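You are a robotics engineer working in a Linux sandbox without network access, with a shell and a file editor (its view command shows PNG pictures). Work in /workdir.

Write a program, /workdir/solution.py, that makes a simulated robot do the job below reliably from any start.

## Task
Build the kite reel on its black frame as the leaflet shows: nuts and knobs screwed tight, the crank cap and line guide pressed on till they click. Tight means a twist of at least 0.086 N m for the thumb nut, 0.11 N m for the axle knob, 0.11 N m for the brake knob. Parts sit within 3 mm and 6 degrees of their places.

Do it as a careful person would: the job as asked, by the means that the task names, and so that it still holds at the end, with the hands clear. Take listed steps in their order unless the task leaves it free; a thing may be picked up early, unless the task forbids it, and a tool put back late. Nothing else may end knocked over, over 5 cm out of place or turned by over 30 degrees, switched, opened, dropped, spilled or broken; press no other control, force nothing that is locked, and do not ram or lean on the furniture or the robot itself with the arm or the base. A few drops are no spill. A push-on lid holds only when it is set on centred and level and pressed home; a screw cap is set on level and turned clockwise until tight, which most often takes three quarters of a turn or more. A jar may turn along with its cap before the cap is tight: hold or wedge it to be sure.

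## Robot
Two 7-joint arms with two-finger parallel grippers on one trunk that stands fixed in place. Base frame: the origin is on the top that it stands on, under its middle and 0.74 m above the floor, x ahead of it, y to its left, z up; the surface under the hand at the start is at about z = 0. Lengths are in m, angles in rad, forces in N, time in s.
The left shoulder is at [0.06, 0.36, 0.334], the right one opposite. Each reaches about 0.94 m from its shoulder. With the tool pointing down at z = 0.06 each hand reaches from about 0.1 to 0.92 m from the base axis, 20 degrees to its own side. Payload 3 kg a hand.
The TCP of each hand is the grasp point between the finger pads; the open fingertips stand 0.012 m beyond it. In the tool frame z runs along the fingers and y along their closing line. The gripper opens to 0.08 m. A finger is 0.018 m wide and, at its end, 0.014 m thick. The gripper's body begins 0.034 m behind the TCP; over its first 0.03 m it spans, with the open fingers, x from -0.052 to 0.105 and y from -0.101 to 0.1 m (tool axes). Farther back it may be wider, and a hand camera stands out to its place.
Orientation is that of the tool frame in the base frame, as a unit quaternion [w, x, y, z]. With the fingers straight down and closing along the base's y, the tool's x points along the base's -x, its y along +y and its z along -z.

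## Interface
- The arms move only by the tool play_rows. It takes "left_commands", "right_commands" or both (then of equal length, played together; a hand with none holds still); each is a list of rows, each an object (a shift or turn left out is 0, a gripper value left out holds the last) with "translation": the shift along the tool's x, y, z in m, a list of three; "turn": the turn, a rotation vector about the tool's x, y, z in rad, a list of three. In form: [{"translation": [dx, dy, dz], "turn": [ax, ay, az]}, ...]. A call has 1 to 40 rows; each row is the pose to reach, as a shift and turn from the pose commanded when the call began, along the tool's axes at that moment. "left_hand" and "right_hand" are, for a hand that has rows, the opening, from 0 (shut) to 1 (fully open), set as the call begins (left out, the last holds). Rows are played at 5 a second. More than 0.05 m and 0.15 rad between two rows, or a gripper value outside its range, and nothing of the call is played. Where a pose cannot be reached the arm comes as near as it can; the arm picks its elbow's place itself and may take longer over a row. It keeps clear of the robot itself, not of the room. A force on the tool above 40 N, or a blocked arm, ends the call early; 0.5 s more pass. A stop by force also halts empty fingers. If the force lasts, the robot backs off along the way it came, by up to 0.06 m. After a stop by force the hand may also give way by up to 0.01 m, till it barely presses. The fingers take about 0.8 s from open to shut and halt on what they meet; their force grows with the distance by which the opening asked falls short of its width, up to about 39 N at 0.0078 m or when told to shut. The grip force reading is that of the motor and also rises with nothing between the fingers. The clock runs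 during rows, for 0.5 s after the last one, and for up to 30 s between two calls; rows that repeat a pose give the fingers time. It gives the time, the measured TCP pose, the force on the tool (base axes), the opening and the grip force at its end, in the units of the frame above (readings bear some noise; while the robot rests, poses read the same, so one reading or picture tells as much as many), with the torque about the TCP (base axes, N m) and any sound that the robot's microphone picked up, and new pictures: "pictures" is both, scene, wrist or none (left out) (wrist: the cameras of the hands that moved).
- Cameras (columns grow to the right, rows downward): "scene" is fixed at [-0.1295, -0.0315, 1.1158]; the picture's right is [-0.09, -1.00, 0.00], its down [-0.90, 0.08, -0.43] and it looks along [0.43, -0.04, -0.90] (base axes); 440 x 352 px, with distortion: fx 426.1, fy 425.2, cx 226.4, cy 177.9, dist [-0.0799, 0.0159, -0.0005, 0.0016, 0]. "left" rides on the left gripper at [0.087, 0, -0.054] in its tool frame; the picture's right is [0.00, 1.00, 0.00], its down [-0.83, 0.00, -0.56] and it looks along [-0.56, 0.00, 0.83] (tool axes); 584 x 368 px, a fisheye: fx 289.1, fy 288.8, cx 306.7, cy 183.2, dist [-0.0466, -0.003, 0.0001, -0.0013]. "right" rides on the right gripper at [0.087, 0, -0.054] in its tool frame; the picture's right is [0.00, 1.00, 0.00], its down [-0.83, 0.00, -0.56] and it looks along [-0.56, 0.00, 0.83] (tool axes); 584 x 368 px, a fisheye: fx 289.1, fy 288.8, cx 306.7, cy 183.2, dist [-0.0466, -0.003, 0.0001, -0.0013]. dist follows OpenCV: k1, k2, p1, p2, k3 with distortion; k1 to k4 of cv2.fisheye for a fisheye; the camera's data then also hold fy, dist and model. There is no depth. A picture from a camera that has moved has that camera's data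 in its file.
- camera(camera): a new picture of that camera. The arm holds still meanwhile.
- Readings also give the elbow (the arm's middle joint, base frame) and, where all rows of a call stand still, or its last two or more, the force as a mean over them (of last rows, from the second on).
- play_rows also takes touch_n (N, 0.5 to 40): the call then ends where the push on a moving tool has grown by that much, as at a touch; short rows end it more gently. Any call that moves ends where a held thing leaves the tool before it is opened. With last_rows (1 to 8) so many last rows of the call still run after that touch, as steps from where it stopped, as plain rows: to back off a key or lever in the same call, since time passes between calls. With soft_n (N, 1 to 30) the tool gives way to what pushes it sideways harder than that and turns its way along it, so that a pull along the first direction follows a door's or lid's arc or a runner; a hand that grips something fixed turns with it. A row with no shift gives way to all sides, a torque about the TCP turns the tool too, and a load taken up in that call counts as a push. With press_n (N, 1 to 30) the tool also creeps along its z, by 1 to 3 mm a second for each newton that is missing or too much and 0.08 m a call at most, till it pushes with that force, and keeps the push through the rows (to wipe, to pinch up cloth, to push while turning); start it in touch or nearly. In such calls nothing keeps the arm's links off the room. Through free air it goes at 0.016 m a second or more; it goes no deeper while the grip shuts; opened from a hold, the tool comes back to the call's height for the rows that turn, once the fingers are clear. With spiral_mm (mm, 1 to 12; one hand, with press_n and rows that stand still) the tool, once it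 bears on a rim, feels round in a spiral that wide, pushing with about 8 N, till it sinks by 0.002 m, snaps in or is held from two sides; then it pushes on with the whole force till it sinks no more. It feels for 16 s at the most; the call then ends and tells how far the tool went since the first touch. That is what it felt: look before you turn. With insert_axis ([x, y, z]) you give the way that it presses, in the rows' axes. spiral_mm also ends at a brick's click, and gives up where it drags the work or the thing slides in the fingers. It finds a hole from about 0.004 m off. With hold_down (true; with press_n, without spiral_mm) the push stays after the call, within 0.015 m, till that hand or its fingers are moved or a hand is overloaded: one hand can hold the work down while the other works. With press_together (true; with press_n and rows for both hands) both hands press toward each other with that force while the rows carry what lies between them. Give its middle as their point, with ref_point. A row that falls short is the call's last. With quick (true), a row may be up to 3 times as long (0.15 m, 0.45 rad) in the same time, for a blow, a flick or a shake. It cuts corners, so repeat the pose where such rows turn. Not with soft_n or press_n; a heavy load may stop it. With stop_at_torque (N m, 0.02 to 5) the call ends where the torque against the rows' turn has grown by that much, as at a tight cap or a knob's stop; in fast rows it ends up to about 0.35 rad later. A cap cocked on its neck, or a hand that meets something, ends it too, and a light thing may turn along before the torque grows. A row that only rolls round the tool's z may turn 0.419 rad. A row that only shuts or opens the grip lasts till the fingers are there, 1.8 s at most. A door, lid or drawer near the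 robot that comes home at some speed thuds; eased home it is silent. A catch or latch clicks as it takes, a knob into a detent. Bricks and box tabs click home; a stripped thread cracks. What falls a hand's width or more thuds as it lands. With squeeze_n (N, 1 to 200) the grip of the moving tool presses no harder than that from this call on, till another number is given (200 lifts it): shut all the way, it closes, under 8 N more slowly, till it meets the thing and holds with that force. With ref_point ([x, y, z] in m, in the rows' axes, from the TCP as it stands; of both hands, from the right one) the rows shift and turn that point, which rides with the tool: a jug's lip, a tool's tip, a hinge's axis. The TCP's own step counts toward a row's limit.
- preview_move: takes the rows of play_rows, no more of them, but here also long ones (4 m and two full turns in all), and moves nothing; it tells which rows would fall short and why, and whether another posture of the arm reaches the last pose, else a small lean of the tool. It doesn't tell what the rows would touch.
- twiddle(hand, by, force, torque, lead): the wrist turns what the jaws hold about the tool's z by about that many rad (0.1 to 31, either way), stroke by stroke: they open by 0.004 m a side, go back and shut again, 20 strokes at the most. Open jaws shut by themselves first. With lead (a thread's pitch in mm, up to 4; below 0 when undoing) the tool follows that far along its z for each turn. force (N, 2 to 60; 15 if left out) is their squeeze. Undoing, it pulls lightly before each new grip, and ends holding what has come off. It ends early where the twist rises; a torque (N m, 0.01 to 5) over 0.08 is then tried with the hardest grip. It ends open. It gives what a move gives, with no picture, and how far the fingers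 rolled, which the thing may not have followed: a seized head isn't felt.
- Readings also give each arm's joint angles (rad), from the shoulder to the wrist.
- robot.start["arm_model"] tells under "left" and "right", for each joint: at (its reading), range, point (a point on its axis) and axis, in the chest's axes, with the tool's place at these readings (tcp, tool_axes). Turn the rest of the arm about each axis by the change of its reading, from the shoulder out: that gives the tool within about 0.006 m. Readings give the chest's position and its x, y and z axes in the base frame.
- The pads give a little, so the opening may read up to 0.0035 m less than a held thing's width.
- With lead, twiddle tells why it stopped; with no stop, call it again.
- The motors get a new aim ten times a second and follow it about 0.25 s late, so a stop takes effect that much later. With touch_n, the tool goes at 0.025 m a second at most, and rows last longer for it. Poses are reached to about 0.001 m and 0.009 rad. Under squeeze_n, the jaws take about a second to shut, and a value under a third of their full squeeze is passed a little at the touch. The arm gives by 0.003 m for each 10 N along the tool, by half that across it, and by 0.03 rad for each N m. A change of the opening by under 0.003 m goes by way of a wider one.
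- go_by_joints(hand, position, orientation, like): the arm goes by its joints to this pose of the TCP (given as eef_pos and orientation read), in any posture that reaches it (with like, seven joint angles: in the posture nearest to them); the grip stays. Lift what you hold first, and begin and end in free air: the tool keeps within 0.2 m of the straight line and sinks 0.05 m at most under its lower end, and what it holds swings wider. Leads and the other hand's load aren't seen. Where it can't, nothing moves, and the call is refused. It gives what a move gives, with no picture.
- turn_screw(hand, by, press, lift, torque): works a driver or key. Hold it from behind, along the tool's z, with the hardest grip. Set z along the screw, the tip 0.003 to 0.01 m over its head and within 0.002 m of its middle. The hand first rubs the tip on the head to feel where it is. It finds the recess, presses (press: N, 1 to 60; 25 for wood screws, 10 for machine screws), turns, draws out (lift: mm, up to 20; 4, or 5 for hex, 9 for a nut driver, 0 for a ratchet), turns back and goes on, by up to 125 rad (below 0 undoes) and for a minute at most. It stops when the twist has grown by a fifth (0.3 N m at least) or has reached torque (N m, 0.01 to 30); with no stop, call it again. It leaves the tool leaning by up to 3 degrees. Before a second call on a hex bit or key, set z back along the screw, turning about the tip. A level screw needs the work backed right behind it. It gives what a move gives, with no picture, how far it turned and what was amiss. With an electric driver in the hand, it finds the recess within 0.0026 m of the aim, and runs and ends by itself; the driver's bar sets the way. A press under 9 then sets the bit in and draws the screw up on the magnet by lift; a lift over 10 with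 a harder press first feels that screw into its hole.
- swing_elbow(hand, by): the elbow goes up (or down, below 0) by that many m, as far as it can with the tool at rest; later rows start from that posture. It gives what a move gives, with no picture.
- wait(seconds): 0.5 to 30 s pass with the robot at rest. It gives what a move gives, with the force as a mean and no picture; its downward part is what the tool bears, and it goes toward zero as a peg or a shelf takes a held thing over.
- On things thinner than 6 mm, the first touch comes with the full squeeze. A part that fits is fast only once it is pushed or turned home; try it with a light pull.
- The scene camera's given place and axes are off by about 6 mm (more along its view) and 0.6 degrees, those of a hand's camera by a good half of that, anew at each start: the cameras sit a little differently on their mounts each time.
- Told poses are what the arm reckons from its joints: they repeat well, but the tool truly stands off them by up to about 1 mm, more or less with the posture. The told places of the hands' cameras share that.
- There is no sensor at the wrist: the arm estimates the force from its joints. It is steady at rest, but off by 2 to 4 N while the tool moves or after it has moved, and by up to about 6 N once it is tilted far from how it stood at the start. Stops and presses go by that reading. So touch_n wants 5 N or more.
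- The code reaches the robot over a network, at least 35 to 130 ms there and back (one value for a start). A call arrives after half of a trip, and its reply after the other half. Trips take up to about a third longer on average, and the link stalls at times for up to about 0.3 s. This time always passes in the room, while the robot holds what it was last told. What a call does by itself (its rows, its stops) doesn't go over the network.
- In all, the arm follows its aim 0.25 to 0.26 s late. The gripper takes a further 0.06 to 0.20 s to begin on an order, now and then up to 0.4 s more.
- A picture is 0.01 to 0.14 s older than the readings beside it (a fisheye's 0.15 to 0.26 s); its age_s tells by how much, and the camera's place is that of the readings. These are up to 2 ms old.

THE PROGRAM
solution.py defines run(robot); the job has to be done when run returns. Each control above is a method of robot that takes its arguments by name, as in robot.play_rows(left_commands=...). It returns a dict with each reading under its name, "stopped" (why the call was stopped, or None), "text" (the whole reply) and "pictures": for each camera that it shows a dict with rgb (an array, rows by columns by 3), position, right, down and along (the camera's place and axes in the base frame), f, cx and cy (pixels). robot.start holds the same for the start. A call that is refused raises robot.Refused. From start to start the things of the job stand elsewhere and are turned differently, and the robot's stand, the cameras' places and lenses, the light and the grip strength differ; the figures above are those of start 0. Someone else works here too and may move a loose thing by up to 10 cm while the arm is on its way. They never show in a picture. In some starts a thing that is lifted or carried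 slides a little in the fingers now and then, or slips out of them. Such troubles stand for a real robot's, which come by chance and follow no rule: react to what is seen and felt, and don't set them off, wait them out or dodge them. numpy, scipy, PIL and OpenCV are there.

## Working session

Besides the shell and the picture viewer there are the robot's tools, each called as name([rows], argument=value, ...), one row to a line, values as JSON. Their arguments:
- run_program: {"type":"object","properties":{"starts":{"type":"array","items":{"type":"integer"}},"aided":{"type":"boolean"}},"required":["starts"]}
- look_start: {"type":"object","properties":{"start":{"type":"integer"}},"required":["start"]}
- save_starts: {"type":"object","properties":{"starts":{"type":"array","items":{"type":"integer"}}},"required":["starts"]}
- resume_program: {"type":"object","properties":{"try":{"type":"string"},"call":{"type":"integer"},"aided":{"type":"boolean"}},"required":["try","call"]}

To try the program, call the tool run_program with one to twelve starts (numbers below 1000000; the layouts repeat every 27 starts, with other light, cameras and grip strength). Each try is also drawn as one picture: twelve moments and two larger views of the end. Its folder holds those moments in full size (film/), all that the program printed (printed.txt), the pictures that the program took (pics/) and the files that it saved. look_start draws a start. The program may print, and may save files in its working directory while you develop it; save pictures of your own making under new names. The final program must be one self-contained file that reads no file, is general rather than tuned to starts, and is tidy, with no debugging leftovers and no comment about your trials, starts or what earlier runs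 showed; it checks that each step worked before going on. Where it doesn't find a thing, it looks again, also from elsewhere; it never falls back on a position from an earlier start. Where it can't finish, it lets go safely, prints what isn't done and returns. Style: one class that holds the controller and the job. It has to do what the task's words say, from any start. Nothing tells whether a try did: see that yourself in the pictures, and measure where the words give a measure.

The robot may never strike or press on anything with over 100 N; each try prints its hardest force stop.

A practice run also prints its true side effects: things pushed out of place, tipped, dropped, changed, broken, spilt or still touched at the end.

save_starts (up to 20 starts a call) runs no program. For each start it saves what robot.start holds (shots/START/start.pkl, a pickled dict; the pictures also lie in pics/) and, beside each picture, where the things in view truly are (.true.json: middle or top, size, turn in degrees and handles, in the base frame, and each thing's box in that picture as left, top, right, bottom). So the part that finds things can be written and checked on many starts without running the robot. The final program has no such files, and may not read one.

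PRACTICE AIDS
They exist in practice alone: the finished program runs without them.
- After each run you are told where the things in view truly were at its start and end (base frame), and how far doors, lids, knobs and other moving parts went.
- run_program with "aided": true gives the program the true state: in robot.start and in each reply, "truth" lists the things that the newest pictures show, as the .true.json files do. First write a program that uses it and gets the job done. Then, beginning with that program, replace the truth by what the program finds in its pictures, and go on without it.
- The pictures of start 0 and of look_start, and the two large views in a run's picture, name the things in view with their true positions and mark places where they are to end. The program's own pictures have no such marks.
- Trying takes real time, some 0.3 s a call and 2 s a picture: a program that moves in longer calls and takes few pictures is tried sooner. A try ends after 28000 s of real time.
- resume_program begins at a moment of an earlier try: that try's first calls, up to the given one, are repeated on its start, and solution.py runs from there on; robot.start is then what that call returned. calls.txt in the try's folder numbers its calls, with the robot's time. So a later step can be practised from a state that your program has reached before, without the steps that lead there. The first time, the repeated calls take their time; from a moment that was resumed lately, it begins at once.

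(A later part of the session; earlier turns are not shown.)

run_program(starts=[59,64,67,63], aided=true)

```text
start 59: the program ran to its end; ended at 1510 s after 996 calls; force stops 0; side effects: none; picture: runs/032_start59/film.png
truly, at the start (base frame, m): reel spacer middle [0.235, 0.515, 0.005], turned 108.0 degrees; studded flange middle [0.362, 0.449, 0.022], turned -3.0 degrees; line spool middle [0.137, 0.67, 0.013], turned -5.0 degrees; crank flange middle [0.413, -0.09, 0.023], turned -114.0 degrees; ball bearing middle [0.265, 0.117, 0.004], turned -19.0 degrees; ball bearing middle [0.202, 0.194, 0.004], turned -87.0 degrees; crank grip middle [0.409, 0.209, 0.017], turned -72.0 degrees; thumb nut middle [0.463, 0.246, 0.009], turned 93.0 degrees; thumb nut middle [0.307, -0.228, 0.009], turned 118.0 degrees; thumb nut middle [0.418, 0.089, 0.009], turned 118.0 degrees; axle knob middle [0.173, 0.125, 0.01], turned 95.0 degrees; brake knob middle [0.111, -0.165, 0.011], turned -146.0 degrees; crank cap middle [0.409, 0.267, 0.006], turned 103.0 degrees; line guide middle [0.39, 0.599, 0.02], turned -157.0 degrees; leaflet middle [0.621, 0.271, 0.133], turned -86.0 degrees; reel frame middle [0.335, 0.193, 0.048], turned -90.0 degrees
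truly, at the end (base frame, m): studded flange middle [0.335, 0.239, 0.052], turned -50.0 degrees; line spool middle [0.335, 0.239, 0.047], turned -97.0 degrees; crank flange middle [0.366, 0.364, 0.051], turned -168.0 degrees; ball bearing middle [0.243, 0.142, 0.004], turned -45.0 degrees; ball bearing middle [0.335, 0.239, 0.05], turned -100.0 degrees; crank grip middle [0.421, 0.16, 0.017], turned -117.0 degrees; thumb nut middle [0.481, 0.181, 0.009], turned 107.0 degrees; thumb nut middle [0.418, 0.089, 0.009], turned 118.0 degrees; axle knob middle [0.173, 0.125, 0.01], turned 95.0 degrees; brake knob middle [0.111, -0.165, 0.011], turned -146.0 degrees; crank cap middle [0.22, 0.04, 0.006], turned 103.0 degrees; line guide middle [0.39, 0.599, 0.02], turned -157.0 degrees
ended at step 4 #990 t1510 r1938 ['Giving up: a crank flange is nowhere to be found. Not done: crank flan']

start 64: the program ran to its end; ended at 2250 s after 1240 calls; force stops 0; side effects: none; picture: runs/032_start64/film.png
truly, at the start (base frame, m): reel spacer middle [0.237, 0.104, 0.005], turned -56.0 degrees; studded flange middle [0.362, 0.205, 0.022], turned 171.0 degrees; line spool middle [0.353, 0.411, 0.013], turned -91.0 degrees; crank flange middle [0.318, -0.43, 0.023], turned -120.0 degrees; ball bearing middle [0.308, 0.054, 0.004], turned 51.0 degrees; ball bearing middle [0.166, -0.555, 0.004], turned -177.0 degrees; crank grip middle [0.091, 0.145, 0.017], turned -163.0 degrees; thumb nut middle [0.377, -0.096, 0.009], turned 135.0 degrees; thumb nut middle [0.537, -0.531, 0.009], turned -80.0 degrees; axle knob middle [0.184, -0.302, 0.01], turned -109.0 degrees; brake knob middle [0.442, -0.673, 0.011], turned 71.0 degrees; crank cap middle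 [0.185, 0.11, 0.006], turned -105.0 degrees; line guide middle [0.386, -0.157, 0.02], turned 179.0 degrees; leaflet middle [0.58, -0.113, 0.133], turned -85.0 degrees; reel frame middle [0.285, -0.157, 0.048], turned -90.0 degrees
truly, at the end (base frame, m): reel spacer middle [0.269, -0.047, 0.025], turned -57.0 degrees; studded flange middle [0.362, 0.205, 0.022], turned 171.0 degrees; line spool middle [0.353, 0.411, 0.013], turned -91.0 degrees; crank flange middle [0.318, -0.43, 0.023], turned -120.0 degrees; ball bearing middle [0.308, 0.054, 0.004], turned 51.0 degrees; ball bearing middle [0.166, -0.555, 0.004], turned -177.0 degrees; crank grip middle [0.091, 0.145, 0.017], turned -163.0 degrees; thumb nut middle [0.097, -0.047, 0.009], turned -109.0 degrees; thumb nut middle [0.401, -0.261, 0.009], turned 135.0 degrees; thumb nut middle [0.537, -0.531, 0.009], turned -80.0 degrees; axle knob middle [0.184, -0.302, 0.01], turned -109.0 degrees; brake knob middle [0.442, -0.673, 0.011], turned 71.0 degrees; crank cap middle [0.185, 0.11, 0.006], turned -105.0 degrees; line guide middle [0.386, -0.157, 0.02], turned 179.0 degrees; small hub middle [0.21, 0.81, 0.02], turned -80.0 degrees; large petal middle [0.284, 0.984, 0.029], turned -90.0 degrees
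ended at step 0 #1240 t2250 r2665 ['Giving up: a spacer is nowhere to be found. Not done: spacer, studded ']

start 67: the program ran to its end; ended at 4842 s after 3301 calls; force stops 0; side effects: none; picture: runs/032_start67/film.png
truly, at the start (base frame, m): reel spacer middle [0.206, -0.261, 0.005], turned -92.0 degrees; studded flange middle [0.389, 0.047, 0.022], turned -98.0 degrees; line spool middle [0.395, 0.275, 0.013], turned 8.0 degrees; crank flange middle [0.431, -0.486, 0.023], turned 179.0 degrees; ball bearing middle [0.369, -0.599, 0.004], turned -118.0 degrees; crank grip middle [0.238, 0.149, 0.017], turned -54.0 degrees; thumb nut middle [0.402, -0.275, 0.009], turned 12.0 degrees; thumb nut middle [0.311, -0.614, 0.009], turned -60.0 degrees; thumb nut middle [0.161, -0.156, 0.009], turned 17.0 degrees; axle knob middle [0.421, -0.593, 0.01], turned -81.0 degrees; brake knob middle [0.122, -0.46, 0.011], turned -130.0 degrees; line guide middle [0.44, -0.089, 0.02], turned 39.0 degrees; leaflet middle [0.594, -0.079, 0.133], turned -88.0 degrees; reel frame middle [0.335, -0.207, 0.048], turned -90.0 degrees
truly, at the end (base frame, m): studded flange middle [0.335, -0.16, 0.052], turned -91.0 degrees; line spool middle [0.337, -0.161, 0.047], turned -173.0 degrees; crank flange middle [0.335, -0.161, 0.083], turned -90.0 degrees; crank grip middle [0.277, -0.162, 0.081], turned -81.0 degrees; thumb nut middle [0.316, -0.125, 0.077], turned -114.0 degrees; thumb nut middle [0.375, -0.161, 0.077], turned 119.0 degrees; thumb nut middle [0.315, -0.195, 0.077], turned 105.0 degrees; axle knob middle [0.335, -0.161, 0.094], turned -120.0 degrees; brake knob middle [0.335, -0.247, 0.083], turned -128.0 degrees; crank cap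 middle [0.277, -0.161, 0.105], turned -40.0 degrees; line guide middle [0.335, -0.069, 0.04], turned 90.0 degrees; small hub middle [0.26, 0.76, 0.02], turned -80.0 degrees; large petal middle [0.249, 0.934, 0.029], turned -90.0 degrees; large petal middle [0.334, 0.934, 0.029], turned -90.0 degrees; large petal middle [0.419, 0.934, 0.029], turned -90.0 degrees
ended at step 13 #3293 t4842 r5966 []

start 63: the program ran to its end; ended at 708 s after 448 calls; force stops 0; side effects: none; picture: runs/032_start63/film.png
truly, at the start (base frame, m): reel spacer middle [0.273, 0.076, 0.005], turned 79.0 degrees; studded flange middle [0.186, 0.525, 0.022], turned 57.0 degrees; line spool middle [0.391, 0.602, 0.013], turned -58.0 degrees; crank flange middle [0.49, -0.194, 0.023], turned 169.0 degrees; ball bearing middle [0.153, 0.073, 0.004], turned -57.0 degrees; ball bearing middle [0.207, -0.104, 0.004], turned -59.0 degrees; crank grip middle [0.435, 0.234, 0.017], turned -32.0 degrees; thumb nut middle [0.195, 0.124, 0.009], turned -14.0 degrees; thumb nut middle [0.142, 0.025, 0.009], turned -170.0 degrees; thumb nut middle [0.377, -0.359, 0.009], turned 15.0 degrees; axle knob middle [0.256, -0.169, 0.01], turned -59.0 degrees; brake knob middle [0.232, -0.261, 0.011], turned 66.0 degrees; crank cap middle [0.243, 0.388, 0.006], turned -122.0 degrees; line guide middle [0.408, 0.108, 0.02], turned -10.0 degrees; leaflet middle [0.603, 0.253, 0.133], turned -95.0 degrees; reel frame middle [0.335, 0.093, 0.048], turned -90.0 degrees
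truly, at the end (base frame, m): studded flange middle [0.335, 0.141, 0.052], turned 69.0 degrees; line spool middle [0.391, 0.602, 0.013], turned -58.0 degrees; crank flange middle [0.49, -0.194, 0.023], turned 169.0 degrees; ball bearing middle [0.153, 0.073, 0.004], turned -57.0 degrees; ball bearing middle [0.207, -0.104, 0.004], turned -59.0 degrees; crank grip middle [0.435, 0.234, 0.017], turned -32.0 degrees; thumb nut middle [0.195, 0.124, 0.009], turned -14.0 degrees; thumb nut middle [0.142, 0.025, 0.009], turned -170.0 degrees; thumb nut middle [0.377, -0.359, 0.009], turned 15.0 degrees; axle knob middle [0.256, -0.169, 0.01], turned -59.0 degrees; crank cap middle [0.243, 0.388, 0.006], turned -122.0 degrees; line guide middle [0.46, -0.02, 0.02], turned 0.0 degrees
ended at step 1 #448 t708 r841 ['Giving up: a studded flange is nowhere to be found. Not done: studded ']
```

```bash
cd /workdir; ls runs/032_start63; for s in 63 64; do echo ==== $s; cut -c1-220 runs/032_start$s/log.txt 2>/dev/null | head -150; done
```

```text
calls.txt
film
film.png
log.txt
pics
printed.txt
replies.pkl
solution.py
state0.pkl
state1.pkl
==== 63
calibrated right [ 2.6  -3.52 -2.91 -0.33  1.34  2.58] [335.25 139.36   0.     5.69   0.     0.  ] ([0.335, 0.093, 0.048], -90.0) #77 t118 r134
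calibrated left [-1.99  1.12 -5.2   1.12  3.47  0.96] [334.5  140.1    0.    -1.44   0.     0.  ] ([0.335, 0.093, 0.048], -90.0) #109 t178 r210
ready ['stand', 'leaflet'] [('line guide', 406, 109, np.float64(1.2)), ('crank cap', 240, 389, np.float64(0.7)), ('spool', 389, 602, np.float64(1.5)), ('studded flange', 184, 526, np.float64(1.2)), ('axle knob', 256, -16
 pick line guide [ 406.48  108.6     0.   1400.  ] right yaw 170 lean 0.0 open 0.029 #109 t178 r227
    fit find_again [121, 125] [-0.35 -0.01  0.3   2.14] 0.63
   #127 play_rows {'touch_n': 10} [408.1 107.8  24.9] F [-0.5, 0.4, -0.4] T [-0.28, 0.08, 0.03] w 0.0287 
  held [ 407.9   107.9    -0.   1402.14] ([0.408, 0.108, 0.02], -10.0) offset [-0.08  0.   24.7 ] seen 0.0 w 0.0217 #130 t233 r258
 put aside #130 t233 r258
   #136 play_rows {'touch_n': 6} [460.9 -19.7  25. ] F [0.2, -0.1, 1.0] T [-0.26, 0.11, 0.18] w 0.0217 stopped in row 7 (right hand): TOUCH
 pick bearing [273.67  74.51   0.     0.  ] right yaw 15 lean 0.0 open 0.036 #140 t246 r273
!! Trying again: the bearing is no longer where it was. File "solution.py", line 1343, in find_again
saved 0 153
== step 0 spacer #153 t265 r292
    fit measure_post [160, 164] [-0.48 -0.05  0.42  0.  ] 0.67
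    fit measure_post [160, 164] [-0.01 -0.04  0.48  0.  ] 0.66
    fit measure_post [160, 164] [-0.48 -0.05  0.42  0.  ] 0.67
  post axle [ 0.52 -1.05  0.42  0.  ] #164 t277 r305
 pick spacer [273.92  75.55   0.     0.  ] right yaw 15 lean 0.0 open 0.036 #164 t277 r305
    fit find_again [172, 176] [-0.24 -0.28 -0.02  0.  ] 0.89
   #178 play_rows {'touch_n': 10} [273.1  75.   13.9] F [0.7, -0.6, 0.3] T [0.03, 0.12, 0.16] w 0.0357 
    fit seen_in_hand [181] [ 0.43 -0.04  0.    0.  ] 0.91
    in hand [-0.49 -0.15 13.92] (array([0.07, 0.  , 8.9 ]), 0)
  held [273.17  74.98  -0.     0.  ] ([0.273, 0.075, 0.005], 80.0) offset [-0.08  0.   13.92] seen [-0.49 -0.15 13.92] w 0.02 #183 t298 r332
    fit seen_in_hand [187] [0.28 0.28 0.   0.  ] 0.85
    in hand [-0.36 -0.72 13.92] (array([ 0.11, -0.  ,  9.1 ]), 0)
   #189 play_rows {'touch_n': 6} [335.6 139.   91.9] F [0.1, -0.5, 0.2] T [-0.06, 0.0, 0.08] w 0.02 stopped in row 7 (right hand): TOUCH
  lower to 42.4 foot 78.0
   #190 play_rows {'press_n': 10, 'spiral_mm': 2} [334.4 140.4  56.2] F [0.1, -1.4, 2.5] T [-0.02, 0.16, 0.08] w 0.02 the right tool went since the first touch: [-0.0013, 0.0008, -0.0355] | stopped in row 2 (right hand):
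   #192 play_rows {'touch_n': 6} [334.5 140.6  56.3] F [-0.4, -1.0, 1.3] T [-0.07, 0.18, 0.01] w 0.02 
  lower to 42.4 foot 42.4
    fit inspect [201, 205] [-0.08  0.57  0.1   0.  ] 0.73
  fitted spacer [334.42 139.67  20.1 ] ([0.334, 0.141, 0.025], [0.02, 0.03], 72.0, 0) #205 t323 r366
saved 1 205
== step 1 studded flange #205 t323 r366
 pick studded flange [ 184.47  526.01   -0.   1520.  ] left yaw 27 lean -0.5 open 0.041 #205 t323 r367
    fit find_again [216, 220] [-0.24  0.43 -0.48  5.29] 0.82
   #226 play_rows {'touch_n': 10} [185.9 525.7  26.8] F [0.8, 0.7, 1.5] T [-0.06, -0.11, 0.05] w 0.041 
  held [ 185.38  525.44    0.   1515.29] ([0.186, 0.525, 0.022], 57.0) offset [-12.64   0.    24.29] seen 0.0 w 0.0335 #229 t357 r400
 put aside #229 t357 r400
   #236 play_rows {'touch_n': 6} [580.9 620.7  26.8] F [0.5, 1.9, 1.0] T [-0.2, -0.08, 0.1] w 0.0335 stopped in row 8 (left hand): TOUCH
    fit measure_post [249, 253] [-0.5  -0.1   0.88  0.  ] 0.64
    fit measure_post [249, 253] [-0.5  -0.1   0.88  0.  ] 0.64
    fit measure_post [249, 253] [-0.43  0.38  0.86  0.  ] 0.61
  post axle [-1.5   0.9   0.88  0.  ] #253 t390 r444
 pick studded flange [ 580.   620.     0.  1570.8] left yaw -30 lean 0.0 open 0.041 #253 t390 r444
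    fit find_again [262, 266] [-0.04  0.07 -0.72 13.43] 0.82
   #271 play_rows {'touch_n': 10} [579.6 620.9  23.5] F [-0.9, 1.2, -1.2] T [-0.06, -0.22, -0.12] w 0.041 
    fit seen_in_hand [274] [-0.29 -0.02  0.    0.  ] 0.71
    in hand [-0.44  0.34 24.62] (array([ 0.12, -0.19,  1.9 ]), 0)
  held [ 580.37  620.91    0.   1573.43] ([0.58, 0.62, 0.022], 60.0) offset [ 0.18  0.   24.63] seen [-0.44  0.34 24.62] w 0.0337 #276 t418 r479
DROP studded flange post False [0.32 0.14 0.17] #280 t426 r490
!! Trying again: the studded flange slipped out of the fingers. File "solution.py", line 472, in after_move
== step 1 studded flange #283 t429 r494
 search studded flange #283 t429 r494
!! Giving up: a studded flange is nowhere to be found. Not done: studded flange, bearing, spool, crank flange, bearing, thumb nut, thumb nut, thumb nut, axle knob, crank grip, crank cap, brake knob, line guide. File "sol
==== 64
calibrated right [ 0.23 -2.74 -2.28 -2.97  2.01  2.44] [ 284.43 -109.16    0.      0.24    0.      0.  ] ([0.285, -0.157, 0.048], -90.0) #76 t123 r130
calibrated left [-1.04  0.28  1.22 -1.74  2.36  2.45] [ 284.93 -109.64    0.     -0.48    0.      0.  ] ([0.285, -0.157, 0.048], -90.0) #108 t180 r199
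ready ['stand', 'leaflet'] [('spool', 353, 412, np.float64(1.3)), ('brake knob', 441, -672, np.float64(1.3)), ('axle knob', 183, -303, np.float64(1.0)), ('crank grip', 87, 148, np.float64(0.7)), ('spacer', 307, 56, np.fl
 pick thumb nut [376.48 -95.09   0.     0.  ] left yaw -30 lean 0.0 open 0.033 #108 t180 r223
    fit find_again [116, 120] [ 0.22 -0.01  0.26  0.  ] 0.68
   #129 play_rows {'touch_n': 10} [376.4 -95.   18.1] F [-0.4, -0.9, 0.9] T [0.12, -0.2, 0.12] w 0.0328 
  held [376.58 -95.2    0.     0.  ] ([0.377, -0.096, 0.009], 135.0) offset [-0.08  0.   18.04] seen 0.0 w 0.0179 #132 t234 r255
 put aside #132 t234 r255
   #138 play_rows {'touch_n': 6} [ 400.5 -261.    18.3] F [0.5, -1.5, 2.3] T [0.17, -0.05, 0.07] w 0.0179 stopped in row 8 (left hand): TOUCH
saved 0 142
== step 0 spacer #142 t249 r278
    fit measure_post [150, 154] [0.04 0.17 0.24 0.  ] 0.74
    fit measure_post [150, 154] [0.04 0.17 0.24 0.  ] 0.74
    fit measure_post [150, 154] [0.04 0.17 0.24 0.  ] 0.74
  post axle [0.04 0.17 0.24 0.  ] #154 t268 r298
 pick spacer [306.78  55.5    0.     0.  ] left yaw -45 lean 0.0 open 0.036 #154 t268 r298
!! Trying again: the spacer is no longer where it was. File "solution.py", line 1343, in find_again
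== step 0 spacer #167 t282 r314
    fit measure_post [177, 181] [0.27 0.49 0.46 0.  ] 0.66
    fit measure_post [177, 181] [-0.2 -0.   0.4  0. ] 0.67
    fit measure_post [177, 181] [-0.71 -0.01  0.41  0.  ] 0.66
  post axle [-0.7  0.5  0.4  0. ] #181 t303 r337
 pick spacer [236.45 105.21   0.     0.  ] right yaw 0 lean 0.0 open 0.036 #181 t303 r337
    fit find_again [189, 193] [-0.27 -0.1  -0.14  0.  ] 0.9
   #196 play_rows {'touch_n': 10} [236.5 104.6  14.1] F [-1.2, 2.2, -0.1] T [-0.27, -0.1, 0.08] w 0.036 
    fit seen_in_hand [199] [-0.44 -0.08  0.    0.  ] 0.78
    in hand [-0.79  0.92 14.24] (array([-0.51, -0.6 ,  9.1 ]), 0)
  held [236.73 104.82  -0.     0.  ] ([0.237, 0.104, 0.005], -57.0) offset [-0.23  0.   14.24] seen [-0.79  0.92 14.24] w 0.0207 #201 t327 r363
   #203 play_rows {'right_hand': 0.9} [272.4 -30.4 169.4] F [-0.7, 0.2, -0.3] T [0.09, -0.22, 0.0] w 0.072 heard: thud
DROP spacer way False [ 0.27 -0.03  0.17] #204 t332 r368
!! Trying again: the spacer slipped out of the fingers. File "solution.py", line 472, in after_move
== step 0 spacer #207 t335 r373
 search spacer #207 t335 r373
 examine spacer [ 169.84 -555.54   10.9 ] [-120.   90.    0.] #423 t720 r816
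  RESTS [429] bearing [ 165.86 -554.73    0.  ] [0. 0. 0.] 0.74 ([0.166, -0.555, 0.004], -177.0, 0) #429 t741 r838
 examine bearing [308.23  54.67   3.85] [0. 0. 0.] #429 t741 r838
  RESTS [437, 443, 449] bearing [307.9   54.48   0.  ] [-0.  0.  0.] 0.79 ([0.308, 0.054, 0.004], 51.0, 0) #449 t782 r886
 search spacer #449 t782 r886
 examine spacer [ 170.17 -555.47   10.9 ] [-105.   90.    0.] #569 t994 r1145
  RESTS [575] bearing [ 165.88 -554.41    0.  ] [0. 0. 0.] 0.75 ([0.166, -0.555, 0.004], -177.0, 0) #575 t1015 r1167
 examine bearing [308.2   54.57   3.85] [0. 0. 0.] #575 t1015 r1167
  RESTS [583, 589, 595] bearing [307.96  54.42   0.  ] [0. 0. 0.] 0.82 ([0.308, 0.054, 0.004], 51.0, 0) #595 t1056 r1215
 search spacer #595 t1056 r1215
 examine spacer [ 169.34 -555.62   10.9 ] [-120.   90.    0.] #797 t1425 r1667
  RESTS [803] bearing [ 165.99 -554.77    0.  ] [0. 0. 0.] 0.78 ([0.166, -0.555, 0.004], -177.0, 0) #803 t1448 r1690
 examine bearing [308.23  55.01   3.85] [0. 0. 0.] #803 t1448 r1690
  RESTS [811, 817, 823] bearing [308.11  54.7    0.  ] [-0.  0.  0.] 0.81 ([0.308, 0.054, 0.004], 51.0, 0) #823 t1489 r1735
 search spacer #823 t1489 r1735
 examine spacer [ 169.99 -554.78   10.9 ] [-75.  90.   0.] #943 t1700 r2003
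  RESTS [949] bearing [ 166.03 -554.69    0.  ] [-0.  0.  0.] 0.77 ([0.166, -0.555, 0.004], -177.0, 0) #949 t1721 r2026
 examine bearing [308.01  54.92   3.85] [0. 0. 0.] #949 t1721 r2026
  RESTS [957, 963, 969] bearing [308.    54.73   0.  ] [-0.  0.  0.] 0.8 ([0.308, 0.054, 0.004], 51.0, 0) #969 t1762 r2077
 search spacer #969 t1762 r2077
!! Giving up: a spacer is nowhere to be found. Not done: spacer, studded flange, bearing, spool, crank flange, bearing, thumb nut, thumb nut, thumb nut, axle knob, crank grip, crank cap, brake knob, line guide. File "sol
```

```bash
cd /workdir; cat src/a_head.py src/b_shapes.py src/c_robot.py src/c_job.py src/k_class.py src/z_job.py
```

```text
"""Builds the kite reel on its frame with two arms, guided by the two hand cameras.

The hands survey the table, calibrate their cameras on the frame and then fit the parts in the
leaflet's order. Every part is found again just before it is gripped, measured in the fingers,
and checked by touch and by sight once it is in place. Lengths are in m and angles in rad.
"""
from itertools import chain, islice, permutations, product
from types import SimpleNamespace

import cv2
import numpy as np
from scipy import ndimage
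from scipy.spatial import cKDTree
from scipy.spatial.transform import Rotation

SIDE = {"left": 1.0, "right": -1.0}
OTHER = {"left": "right", "right": "left"}
UP = np.array([0.0, 0.0, 1.0])

# Shapes are lists of upright solids (x, y, a, b, bottom, top), given in mm: a box with half
# sides a and b, or a cylinder of radius a where b is 0. A negative a marks an opening or a
# ring on a top face.
STUD_RADIUS, CRANK_RADIUS = 0.0402, 0.0575
STUD_ANGLES = np.radians([60.0, 180.0, 300.0])
STUDS = [(1000 * STUD_RADIUS * np.cos(a), 1000 * STUD_RADIUS * np.sin(a)) for a in STUD_ANGLES]
SHAPES = {name: np.array(solids) / 1000 for name, solids in {
    "jig": [(0, -47.2, 31.7, 171.8, 0, 6.1), (0, 110.8, 11.8, 2.8, 6.1, 18.3)]
    + [(x, y, 3.5, 0, 6.1, 6.9) for x in (-24, 24) for y in (-210.1, 116.1)]
    + [(x, y, 4.4, 15, 6.1, 18.3) for x in (-20.1, 20.1) for y in (-75, 80.1)],
    "bar": [(0, -47, 14, 153, 6, 20), (0, -148, 12, 52, 6, 31)],
    "axle": [(0, 0, 4, 0, 20, 78.4), (0, 0, 3, 0, 78.4, 88.9)],
    "brake post": [(0, -86.1, 8, 0, 20, 65.2), (0, -86.1, 3, 0, 65.2, 76.3)],
    "socket": [(0, 92.1, 9.5, 7.7, 20, 31.3), (0, 92.1, -6.2, -4.2, 31.4, 31.4)],
    "stand": [(0, 0, 19, 19, 0, 18)],
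    "leaflet": [(2 + z * 0.45, 0, 4, 212, 0, z + 8) for z in range(0, 270, 10)],
    "unseen": [(650, 100, 290, 600, 0, 270)],
    "spacer": [(0, 0, 10.9, 0, 0.5, 9.7), (0, 0, -4.4, 0, 9.8, 9.8)],
    "bearing": [(0, 0, 10.9, 0, 0, 6.5)] + [(0, 0, -r, 0, 7.7, 7.7) for r in (8.5, 6.7, 4.2)],
    "studded flange": [(0, 0, 69.7, 0, 0, 4.2), (0, 0, 16.9, 0, 4.2, 21.9), (0, 0, -11.4, 0, 22, 22)]
    + [(x, y, 2.5, 0, 4.2, 43.2) for x, y in STUDS],
    "spool": [(0, 0, 58.1, 0, 1.4, 26.2), (0, 0, -43.8, 0, 26.3, 26.3)],
    "crank flange": [(0, 0, 69.7, 0, 0, 3.9), (0, 0, 16.8, 0, 3.9, 15.7), (0, 0, -11.3, 0, 15.8, 15.8),
                     (1000 * CRANK_RADIUS, 0, 3.4, 0, 3.9, 46.2)]
    + [(x, y, -3, 0, 4, 4) for x, y in STUDS],
    "thumb nut": [(0, 0, 9.6, 0, 0.8, 10.8), (0, 0, 9, 0, 10.8, 15.9)],
    "axle knob": [(0, 0, 15, 0, 0.6, 12.3), (0, 0, 14.5, 0, 12.3, 19.2)],
    "crank grip": [(0, 0, 9.9, 0, 0.8, 33.6), (0, 0, -4.4, 0, 33.7, 33.7)],
    "crank cap": [(0, 0, 7.8, 0, 0.5, 11.1)],
    "brake knob": [(0, 0, 20, 0, 1.2, 2.6), (0, 0, 12, 0, 2.6, 12.4), (0, 0, 11.5, 0, 12.4, 21.1)],
    "line guide": [(0, 0, 5.5, 4, 1.1, 10.6), (0, 0, 10.5, 5.4, 10.6, 39.1)],
}.items()}


# The arm: offsets from joint to joint, and balls (x, y, z, radius) that cover each link.
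SHOULDER = np.array([0.06, 0.36, 0.334])
LINKS = np.array([[0, 0, 0], [0, 0, 0], [0, 0, 0.316], [0.0825, 0, 0], [-0.0825, 0, 0.384],
                  [0, 0, 0], [-0.088, 0, 0]])
TOOL_LENGTH = 0.207
LINK_BALLS = {link: np.array(balls) / 1000 for link, balls in {
    1: [(0, 55, 0, 65), (0, -55, 0, 65), (0, 0, 90, 62), (0, 0, 160, 60), (0, 0, 230, 60)],
    3: [(0, 55, 0, 58), (0, -55, 0, 58)],
    4: [(0, 0, -310, 60), (0, 0, -250, 60), (0, 30, -200, 55), (0, 75, -150, 35),
        (0, 80, -100, 35), (0, 80, -50, 40), (0, 65, 0, 55)],
    5: [(0, 0, 0, 50)],
    6: [(0, 0, -250, 48), (0, 0, -200, 48), (0, 0, -140, 48), (0, 60, -125, 30), (0, -60, -125, 30),
        (0, -70, -65, 36), (0, -35, -67, 38), (-12, 0, -67, 42), (0, 35, -67, 38), (0, 70, -65, 36),
        (87, 0, -56, 21), (55, 0, -75, 12), (0, 30, -10, 24), (0, -30, -10, 24)],
}.items()}
RADII = np.concatenate([balls[:, 3] for balls in LINK_BALLS.values()])
UPPER_ARM, FOREARM, WRIST, GRIPPER, FINGERS = 0, 5, 14, 20, 27
TRUNK = np.array(
    [(x, side * (360 + y), z, radius) for side in (1, -1) for x, y, z, radius in (
        (60, 0, 30, 75), (60, 0, 90, 70), (60, 0, 150, 62), (60, 0, 210, 62), (60, 0, 270, 65),
        (-20, 35, 20, 65), (-20, -35, 20, 65), (-20, 0, 70, 65))]
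    + [(0, 0, 30, 55), (0, 0, 80, 55), (40, 0, 110, 35)]
    + [(-20 - z / 20, 0, z, 30) for z in range(150, 1000, 50)]) / 1000
PARKED = np.array([-1.1, -0.3, 0.0, 2.2, 0.0, 1.24, -0.3])
JOINT_MARGINS = np.array([0.04, 0.04, 0.04, 0.11, 0.04, 0.04])
FINGERTIP, FULL_OPENING, ARM_MARGIN = 0.012, 0.08, 0.045
CAMERA_PITCH, LENS_CIRCLE = -0.5982, 1.0

# How far a camera may sit off its told place and axes, and how far a view may err through the arm.
MOUNT_SPREAD = np.array([0.003, 0.003, 0.005, 0.006, 0.006, 0.006])
ARM_SPREAD = np.array([0.0005, 0.0005, 0.0007, 0.004, 0.004, 0.004])

INSPECTION_HEIGHT, TRAVEL_HEIGHT, SURVEY_HEIGHT = 0.135, 0.17, 0.33
STATIONS = ((0.3, 0.65), (0.42, 0.45), (0.38, 0.2), (0.28, 0.05), (0.3, -0.2))
SURVEY = ((0.36, 0.58, 0), (0.33, 0.08, 0), (0.24, 0.14, np.pi), (0.36, 0.1, np.pi), (0.46, 0.36, np.pi),
          (0.33, 0.64, np.pi))
OUTLOOKS = ((0.0, 0.07), (0.0, 0.11), (0.05, 0.09), (0.0, 0.16), (0.1, 0.11), (0.08, 0.16))
LEAST_ROOM_AHEAD = 0.63

# Colours are (log red/green, log blue/green), counted from the table's wood.
WOOD_TONE = np.array([0.3, -0.47, 4.8], np.float32)
WOOD, GREY, RED, YELLOW, ORANGE, TEAL, BLUE, GREEN, BROWN = range(9)
PALETTE = np.array([(0, 0), (-0.22, 0.38), (0.8, 0.31), (-0.04, -0.8), (0.44, -0.43), (-0.9, 0.3),
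                    (-0.75, 0.9), (-0.7, -0.38)], np.float32)
COLOURS = {"spacer": GREY, "studded flange": BLUE, "bearing": GREY, "spool": GREY, "crank flange": RED,
           "thumb nut": YELLOW, "axle knob": GREY, "crank grip": GREY, "crank cap": GREEN,
           "brake knob": ORANGE, "line guide": TEAL}
BLACK_KINDS, RINGS = ("axle knob", "crank grip"), ("spacer", "bearing")
CELL = 0.004
TABLE_GRID = np.stack(np.meshgrid(np.arange(-0.1, 0.9, CELL), np.arange(-1, 1, CELL), 0.0,
                                  indexing="ij"), -1)[:, :, 0]
FRAME_KINDS = ("jig", "bar", "axle", "brake post", "socket")
SYMMETRY = {"studded flange": 2 * np.pi / 3, "crank flange": 2 * np.pi, "line guide": np.pi}
RADIUS = {kind: solids[:, 2].max() for kind, solids in SHAPES.items()}
HEIGHT = {kind: solids[:, 5].max() for kind, solids in SHAPES.items()}

# A grip is the part's width there and the fingertips' height over its foot.
GRIPS = {"spacer": (0.022, 0.002), "studded flange": (0.034, 0.013), "bearing": (0.022, 0.003),
         "spool": (0.015, 0.015), "crank flange": (0.034, 0.006), "thumb nut": (0.019, 0.006),
         "axle knob": (0.03, 0.007), "crank grip": (0.02, 0.018), "crank cap": (0.016, 0.003),
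         "brake knob": (0.026, 0.007), "line guide": (0.022, 0.013)}
SPOOL_WALL = 0.0502
LARGE = ("studded flange", "spool", "crank flange")
TALL = ("crank grip", "line guide")
BLIND_HOLED = ("thumb nut", "axle knob", "crank cap", "brake knob")
LYING = {"brake knob": [(2.0, 0.0)], "line guide": [(np.pi / 2, 0.0), (0.0, np.pi / 2)]}
YAWS = np.arange(-12, 12) * np.pi / 12
LEANS = (0.0, -0.2, 0.2, -0.35, 0.35, 0.42, -0.5, -0.6, -0.7, -0.8, -0.9, -1.0)
RIGHTING_LEANS = (0.42, -0.9)
PRESSED = ("crank cap", "line guide")

# A post is its place beside the axle, whether it turns with the reel, and its shape.
POSTS = {"axle": ((0.0, 0.0), False, SHAPES["axle"]),
         "brake post": ((0.0, -0.0861), False, moved(SHAPES["brake post"], y=0.0861)),
         "socket": ((0.0, 0.0921), False, moved(SHAPES["socket"], y=-0.0921)),
         "studs": ((0.0, 0.0), True, np.vstack([SHAPES["axle"], moved(SHAPES["studded flange"][3:], z=0.03)])),
         "pin": ((CRANK_RADIUS, 0.0), True, np.array([[0, 0, 0.0034, 0, 0.064, 0.106]])),
         **{f"stud {k + 1}": (np.array(stud) / 1000, True, np.array([[0, 0, 0.0025, 0, 0.064, 0.0732]]))
            for k, stud in enumerate(STUDS)}}

# The leaflet's steps: the part, its post, and the height of its foot when it is let go and when home.
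STEPS = [SimpleNamespace(kind=kind, post=post, let_go=let_go, seat=seat) for kind, post, let_go, seat in (
    ("spacer", "axle", 0.045, 0.02), ("studded flange", "axle", 0.032, 0.03),
    ("bearing", "axle", 0.049, 0.046), ("spool", "studs", 0.034, 0.034),
    ("crank flange", "studs", 0.06, 0.06), ("bearing", "axle", 0.073, 0.07),
    ("thumb nut", "stud 1", 0.069, 0.064), ("thumb nut", "stud 2", 0.069, 0.064),
    ("thumb nut", "stud 3", 0.069, 0.064), ("axle knob", "axle", 0.0845, 0.078),
    ("crank grip", "pin", 0.064, 0.064), ("crank cap", "pin", 0.1005, 0.099),
    ("brake knob", "brake post", 0.0725, 0.066), ("line guide", "socket", 0.025, 0.022))]
COUNT = {kind: sum(step.kind == kind for step in STEPS) for kind in COLOURS}

# A screw has a pitch, a twist to reach, the squeeze that can give it, and the angle of one stroke.
SCREWS = {"thumb nut": (0.0008, 0.086, 20.0, 1.5), "axle knob": (0.001, 0.11, 24.0, 3.6),
          "brake knob": (0.001, 0.11, 28.0, 3.6)}
THREAD_TURN = 12 * np.pi

# The reel is built with its crank over the frame's bar, so that pressing the cap on cannot tip it.
BUILDING_YAW, FINAL_YAW = 1.75, np.pi


CAMERA_AXES = rot(1, CAMERA_PITCH) @ rot(2, np.pi / 2)
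TOPS = {kind: top_points(solids, 0.008 if kind == "leaflet" else 0.004)
        for kind, solids in SHAPES.items()}


class ReelBuilder:
    """The robot's controller and the job of building the reel."""

    def __init__(self, robot):
        self.robot, self.reading = robot, robot.start
        self.limits = np.array(robot.start["arm_model"]["left"]["range"])
        self.aim = {hand: (self.tcp(hand), self.tool(hand)) for hand in SIDE}
        self.mount = {hand: np.zeros(6) for hand in SIDE}
        self.held, self.resting = {hand: None for hand in SIDE}, set()
        self.fixtures, self.parts = [thing("unseen", np.zeros(6), "fixed")], []
        self.edge_distance = self.frame = self.reel_yaw = None
        self.wall = LEAST_ROOM_AHEAD
        self.tried, self.dropped, self.surveys, self.clicked = [], set(), 0, False


    # ---------------------------------------------------------------- the job

    def survey(self):
        """Views of the whole table, taken by each hand on its own side, each time from new places."""
        views, shift = [], (0.0, 0.06, -0.06, 0.03, -0.03)[self.surveys % 5]
        self.surveys += 1
        for hand, (x, y, yaw) in product(SIDE, SURVEY):
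            position = np.array([x - shift, (y + shift) * SIDE[hand], SURVEY_HEIGHT])
            if self.travel(hand, position, tool_axes(yaw + 10 * shift)):
                views.append(self.look(hand))
        return views

    def frame_views(self, hand):
        """Views of the frame from several heights and from all sides."""
        views, side = [], SIDE[hand]
        for x, z, yaw, lean in ((0.0, 0.19, 0.0, 0.0), (0.02, 0.125, 0.0, 0.0), (0.01, 0.14, 0.0, -0.4),
                                (0.0, 0.125, -side, 0.0), (0.0, 0.125, side, 0.0), (0.0, 0.15, 2 * side, 0.0)):
            axes = tool_axes(yaw * np.pi / 2, lean)
            places = [self.frame[:3] + [x + aside, -side * aside, z] for aside in (0.0, 0.025, 0.05)]
            if any(self.travel(hand, place, axes, limit=limit) for limit in (2.0, np.inf) for place in places):
                views.append(self.look(hand))
        return views

    def frame_in(self, view):
        """The frame's pose as this one view shows it, and the worth of the fit."""
        solids = np.vstack([SHAPES[kind] for kind in FRAME_KINDS if kind != "bar"])
        cover, fits = [SHAPES["bar"]], []
        for height in (-0.005, 0.0, 0.005):
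            poses = pose_grid(self.frame + [0, 0, height, 0, 0, 0], 0.014, 0.001)
            pose = self.best_pose(view, solids, poses, cover)[0]
            for _ in range(2):
                pose, worth = self.fit([view], solids, pose, [0.01, 0.01, 0.004, 0.03, 0.01, 0.01], cover, 4.0)
            fits.append((pose, worth))
        return max(fits, key=lambda found: found[1])

    def calibrate(self, hand, views):
        """Finds the mount of the camera for which all its views show the frame at one and the same pose."""
        for _ in range(3):
            fits = [(view, *self.frame_in(view)) for view in views]
            least = max([0.35] + [0.75 * worth for _, _, worth in fits])
            slopes, values = [np.c_[np.zeros((6, 3)), np.diag(1 / MOUNT_SPREAD)]], [np.zeros(6)]
            for view, pose, _ in (found for found in fits if found[2] > least):
                swing = np.cross(view.axes.T, pose[:3] - view.place).T
                turn = (rot(2, -pose[3]) @ view.axes)[[2, 0, 1]]
                effect = np.block([[view.axes, swing], [np.zeros((3, 3)), turn]])
                slopes.append(np.c_[np.eye(6)[:, [0, 1, 3]], -effect] / ARM_SPREAD[:, None])
                values.append((pose - effect @ self.mount[hand]) / ARM_SPREAD)
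            if len(slopes) < 3:
                raise RuntimeError(f"the {hand} camera does not see enough of the frame")
            solution = np.linalg.lstsq(np.vstack(slopes), np.concatenate(values), rcond=None)[0]
            self.frame[[0, 1, 3]], self.mount[hand] = np.split(solution, [3])

    def get_ready(self):
        """Finds the frame and the parts, and calibrates both cameras."""
        for hand in SIDE:
            self.rise(hand, SURVEY_HEIGHT)
            self.shift(hand, min(0.0, LEAST_ROOM_AHEAD - 0.14 - self.tcp(hand)[0]) * heading(0.0))
        for hand in sorted(SIDE, key=lambda hand: -SIDE[hand] * self.tcp(hand)[1]):
            self.park(hand)
        views = self.survey()
        self.map_table(views)
        self.frame = self.fixtures[0].pose
        for hand in reversed(SIDE):
            self.calibrate(hand, self.frame_views(hand))
        self.reel_yaw = self.frame[3] + BUILDING_YAW
        for view in views:
            self.update_parts(view)

    def search_reel(self, kind):
        """Looks for a dropped part on the reel's uppermost flange."""
        floor = max(part.pose[2] + 0.004 for part in self.fitted() if "flange" in part.kind)
        for view in chain([self.measure_reel()], islice(self.outlooks(np.r_[self.frame[:2], floor + 0.02]), 1, 3)):
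            ground, clear = self.open_floor(view, floor + 0.003)
            clear &= np.linalg.norm(ground[..., :2] - self.frame[:2], axis=-1) < RADIUS["crank flange"] - 0.002
            mask = np.isin(view.colours, (GREY, BROWN) if COLOURS[kind] == GREY else COLOURS[kind]) & clear
            guesses = [self.compare(view, kind, ground[box], blob, clear[box]) for box, blob in blobs_in(mask, 7)]
            part = max(guesses, key=lambda guess: guess.worth, default=None)
            if part and part.worth > 0.4:
                part.pose[2] -= 0.003
                part.trust, part.view = 1.0, view
                self.parts.append(part)
            if not self.missing(kind):
                return

    def search(self, kind):
        """Looks for a missing part: on the reel, among those that resemble it, all over the table."""
        for attempt in range(4):
            if kind in self.dropped and kind not in LARGE and self.fitted("studded flange"):
                self.search_reel(kind)
            for part in self.loose():
                if (self.missing(kind) and COLOURS[part.kind] == COLOURS[kind] and part.kind != kind
                        and part.kind not in LARGE and (attempt or part.trust < 2)):
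                    part.trust = 0.0
                    next(self.outlooks(np.r_[part.pose[:2], floor_of(part)]), None)
            if self.missing(kind) and self.surveys < 16:
                for view in self.survey():
                    self.update_parts(view)
            if not self.missing(kind):
                return
            self.dropped.add(kind)
        raise LookupError(f"a {kind} is nowhere to be found")

    def move_aside(self, part):
        """Moves a part to a free spot; tells whether any grip on it could be reached."""
        plan = self.plan_grip(part, leans=RIGHTING_LEANS * toppled(part.pose) + LEANS)
        if plan:
            self.pick(part, plan)
            self.put_aside(plan.hand)
        return bool(plan)

    def bring_out(self, parts):
        """Moves one of these parts to a free spot, or else a neighbour that may be in the way."""
        neighbours = [other for other in self.loose() if any(
            0 < distance(other.pose, part.pose) < RADIUS[other.kind] + 0.09 for part in parts)]
        if not any(self.move_aside(part) for part in parts + neighbours):
            raise RuntimeError(f"no hand can grip the {parts[0].kind}")

    def tidy_up(self):
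        """Finds what was dropped, and stands it upright on the table again."""
        for _ in range(30):
            if not self.dropped:
                return
            kind = min(self.dropped)
            unseen = [part for part in self.loose(kind) if part.trust < np.inf]
            if self.missing(kind):
                self.search(kind)
            elif unseen:
                self.examine(unseen[0])
            elif down := [part for part in self.loose(kind) if fallen(part)]:
                self.bring_out(down)
            else:
                self.dropped.remove(kind)
        raise RuntimeError(f"the {kind} does not stay upright")

    def choose(self, step):
        """A part for the step and its grip; a part that cannot be gripped where it is gets moved."""
        for _ in range(4):
            if not self.loose(step.kind):
                self.search(step.kind)
            self.tidy_up()
            parts = self.loose(step.kind)
            options = [(plan, part) for part in parts if (plan := self.plan_grip(part, step))]
            if options:
                return min(options, key=lambda option: option[0].cost)
            self.bring_out(parts)
        raise RuntimeError(f"the {step.kind} stays out of reach")

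    def set_on(self, step):
        """Fetches the step's part and sets it on its post; the cap and the guide are pressed home."""
        plan, part = self.choose(step)
        hand, axes = plan.hand, plan.placing
        self.tried.append((step.kind, hand, np.nan))
        post = self.find_post(hand, step, axes, plan.offset)
        self.pick(part, plan)
        held, self.clicked = self.held[hand], False
        yaws = self.placing_yaws(step, held.offset, held.axes)
        axes = tool_axes(min(yaws, key=lambda yaw: abs(wrap(yaw - tool_yaw(axes)))))
        part, pose = held.part, self.seat(step)
        part.step, part.hand, part.tool_yaw, part.turned = step, hand, tool_yaw(axes) - pose[3], 0.0
        if step.kind in SCREWS:
            pose[2] = step.let_go
        try:
            self.slide_on(hand, step, post, axes)
            if step.kind in PRESSED:
                self.press_home(hand, step, post)
            self.reach(hand, self.tcp(hand) + 0.0003 * UP, axes)
        except RuntimeError:
            if self.held[hand] or distance(self.tcp(hand) + axes @ held.offset, post) > 0.01:
                raise
            part.pose, part.state = pose, "fitted"
            self.parts.append(part)
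        else:
            self.let_go(hand, pose, "fitted")
        part.fast = step.kind in PRESSED and self.clicked
        self.shift(hand, 0.02 * UP, step=0.01)
        return part

    def fit_part(self, step):
        """One try at a step of the leaflet; a part that is on its post already is only made fast."""
        self.tidy_up()
        if POSTS[step.post][1]:
            self.measure_reel()
        part = next((part for part in self.fitted() if part.step is step), None) or self.set_on(step)
        pose = self.inspect(part)
        if step.kind == "bearing":
            self.seat_bearing(part.hand, step, pose)
        elif step.kind in SCREWS:
            part.pose[2] = (part.pose[2] + step.seat) / 2
            self.screw_tight(part, pose)
            part.pose[2] = step.seat
            if self.inspect(part)[2] > step.seat + 0.003:
                raise RuntimeError(f"the {step.kind} is not screwed down")
        elif not part.fast and (step.kind in PRESSED or pose[2] > step.seat + 0.003):
            part.pose, part.state, part.trust = pose, "loose", np.inf
            self.dropped.add(step.kind)
            raise RuntimeError(f"the {step.kind} is not down on its seat")
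        part.fast = True

    def recover(self):
        """After a setback: lifts the hands clear, sets down what they hold, and looks round."""
        for hand in SIDE:
            if self.held[hand]:
                self.dropped.add(self.held[hand].part.kind)
                self.shift(hand, 0.04 * UP, step=0.005)
                self.put_aside(hand)
            elif hand not in self.resting:
                if self.reading[hand + "_finger_force"] > 2:
                    self.set_opening(hand, self.width(hand) + 0.008)
                self.rise(hand, TRAVEL_HEIGHT)
                if self.dropped:
                    self.update_parts(self.look(hand))

    def persist(self, action, *arguments):
        """Tries an action again and again while it meets setbacks."""
        self.tried = []
        for attempt in range(15):
            try:
                if attempt:
                    self.recover()
                return action(*arguments)
            except (RuntimeError, ValueError, self.robot.Refused) as setback:
                reason = str(setback)
                print(f"Trying again: {reason}.")
        raise LookupError(reason)

    def make_room(self):
        """Moves the parts away that the growing reel would put out of a hand's reach."""
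        for _ in range(6):
            self.tidy_up()
            for part in self.loose():
                last = max(k for k, step in enumerate(STEPS) if step.kind == part.kind)
                points = self.obstacles(self.fixtures + self.whole_reel()[:last])
                if (distance(part.pose, self.frame) < RADIUS[part.kind] + 0.19 and last > 1
                        and not self.plan_grip(part, points=points) and self.move_aside(part)):
                    break
            else:
                return

    def clear_away(self):
        """Takes both hands, empty, to their rest."""
        self.recover()
        for hand in SIDE:
            self.park(hand)

    def build(self):
        """Does the whole job, or as much of it as can be done."""
        to_do = list(STEPS)
        try:
            self.persist(self.get_ready)
            self.persist(self.make_room)
            for step in STEPS:
                self.persist(self.fit_part, step)
                to_do.pop(0)
                if step.kind in PRESSED:
                    self.persist(self.turn_reel_home)
            print("The reel is built.")
        except LookupError as reason:
            left = ", ".join(step.kind for step in to_do) or "turning the crank to its place"
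            print(f"Giving up: {reason}. Not done: {left}.")
        try:
            self.persist(self.clear_away)
        except LookupError as reason:
            print(f"The hands are not at their rest: {reason}.")


def run(robot):
    ReelBuilder(robot).build()
```

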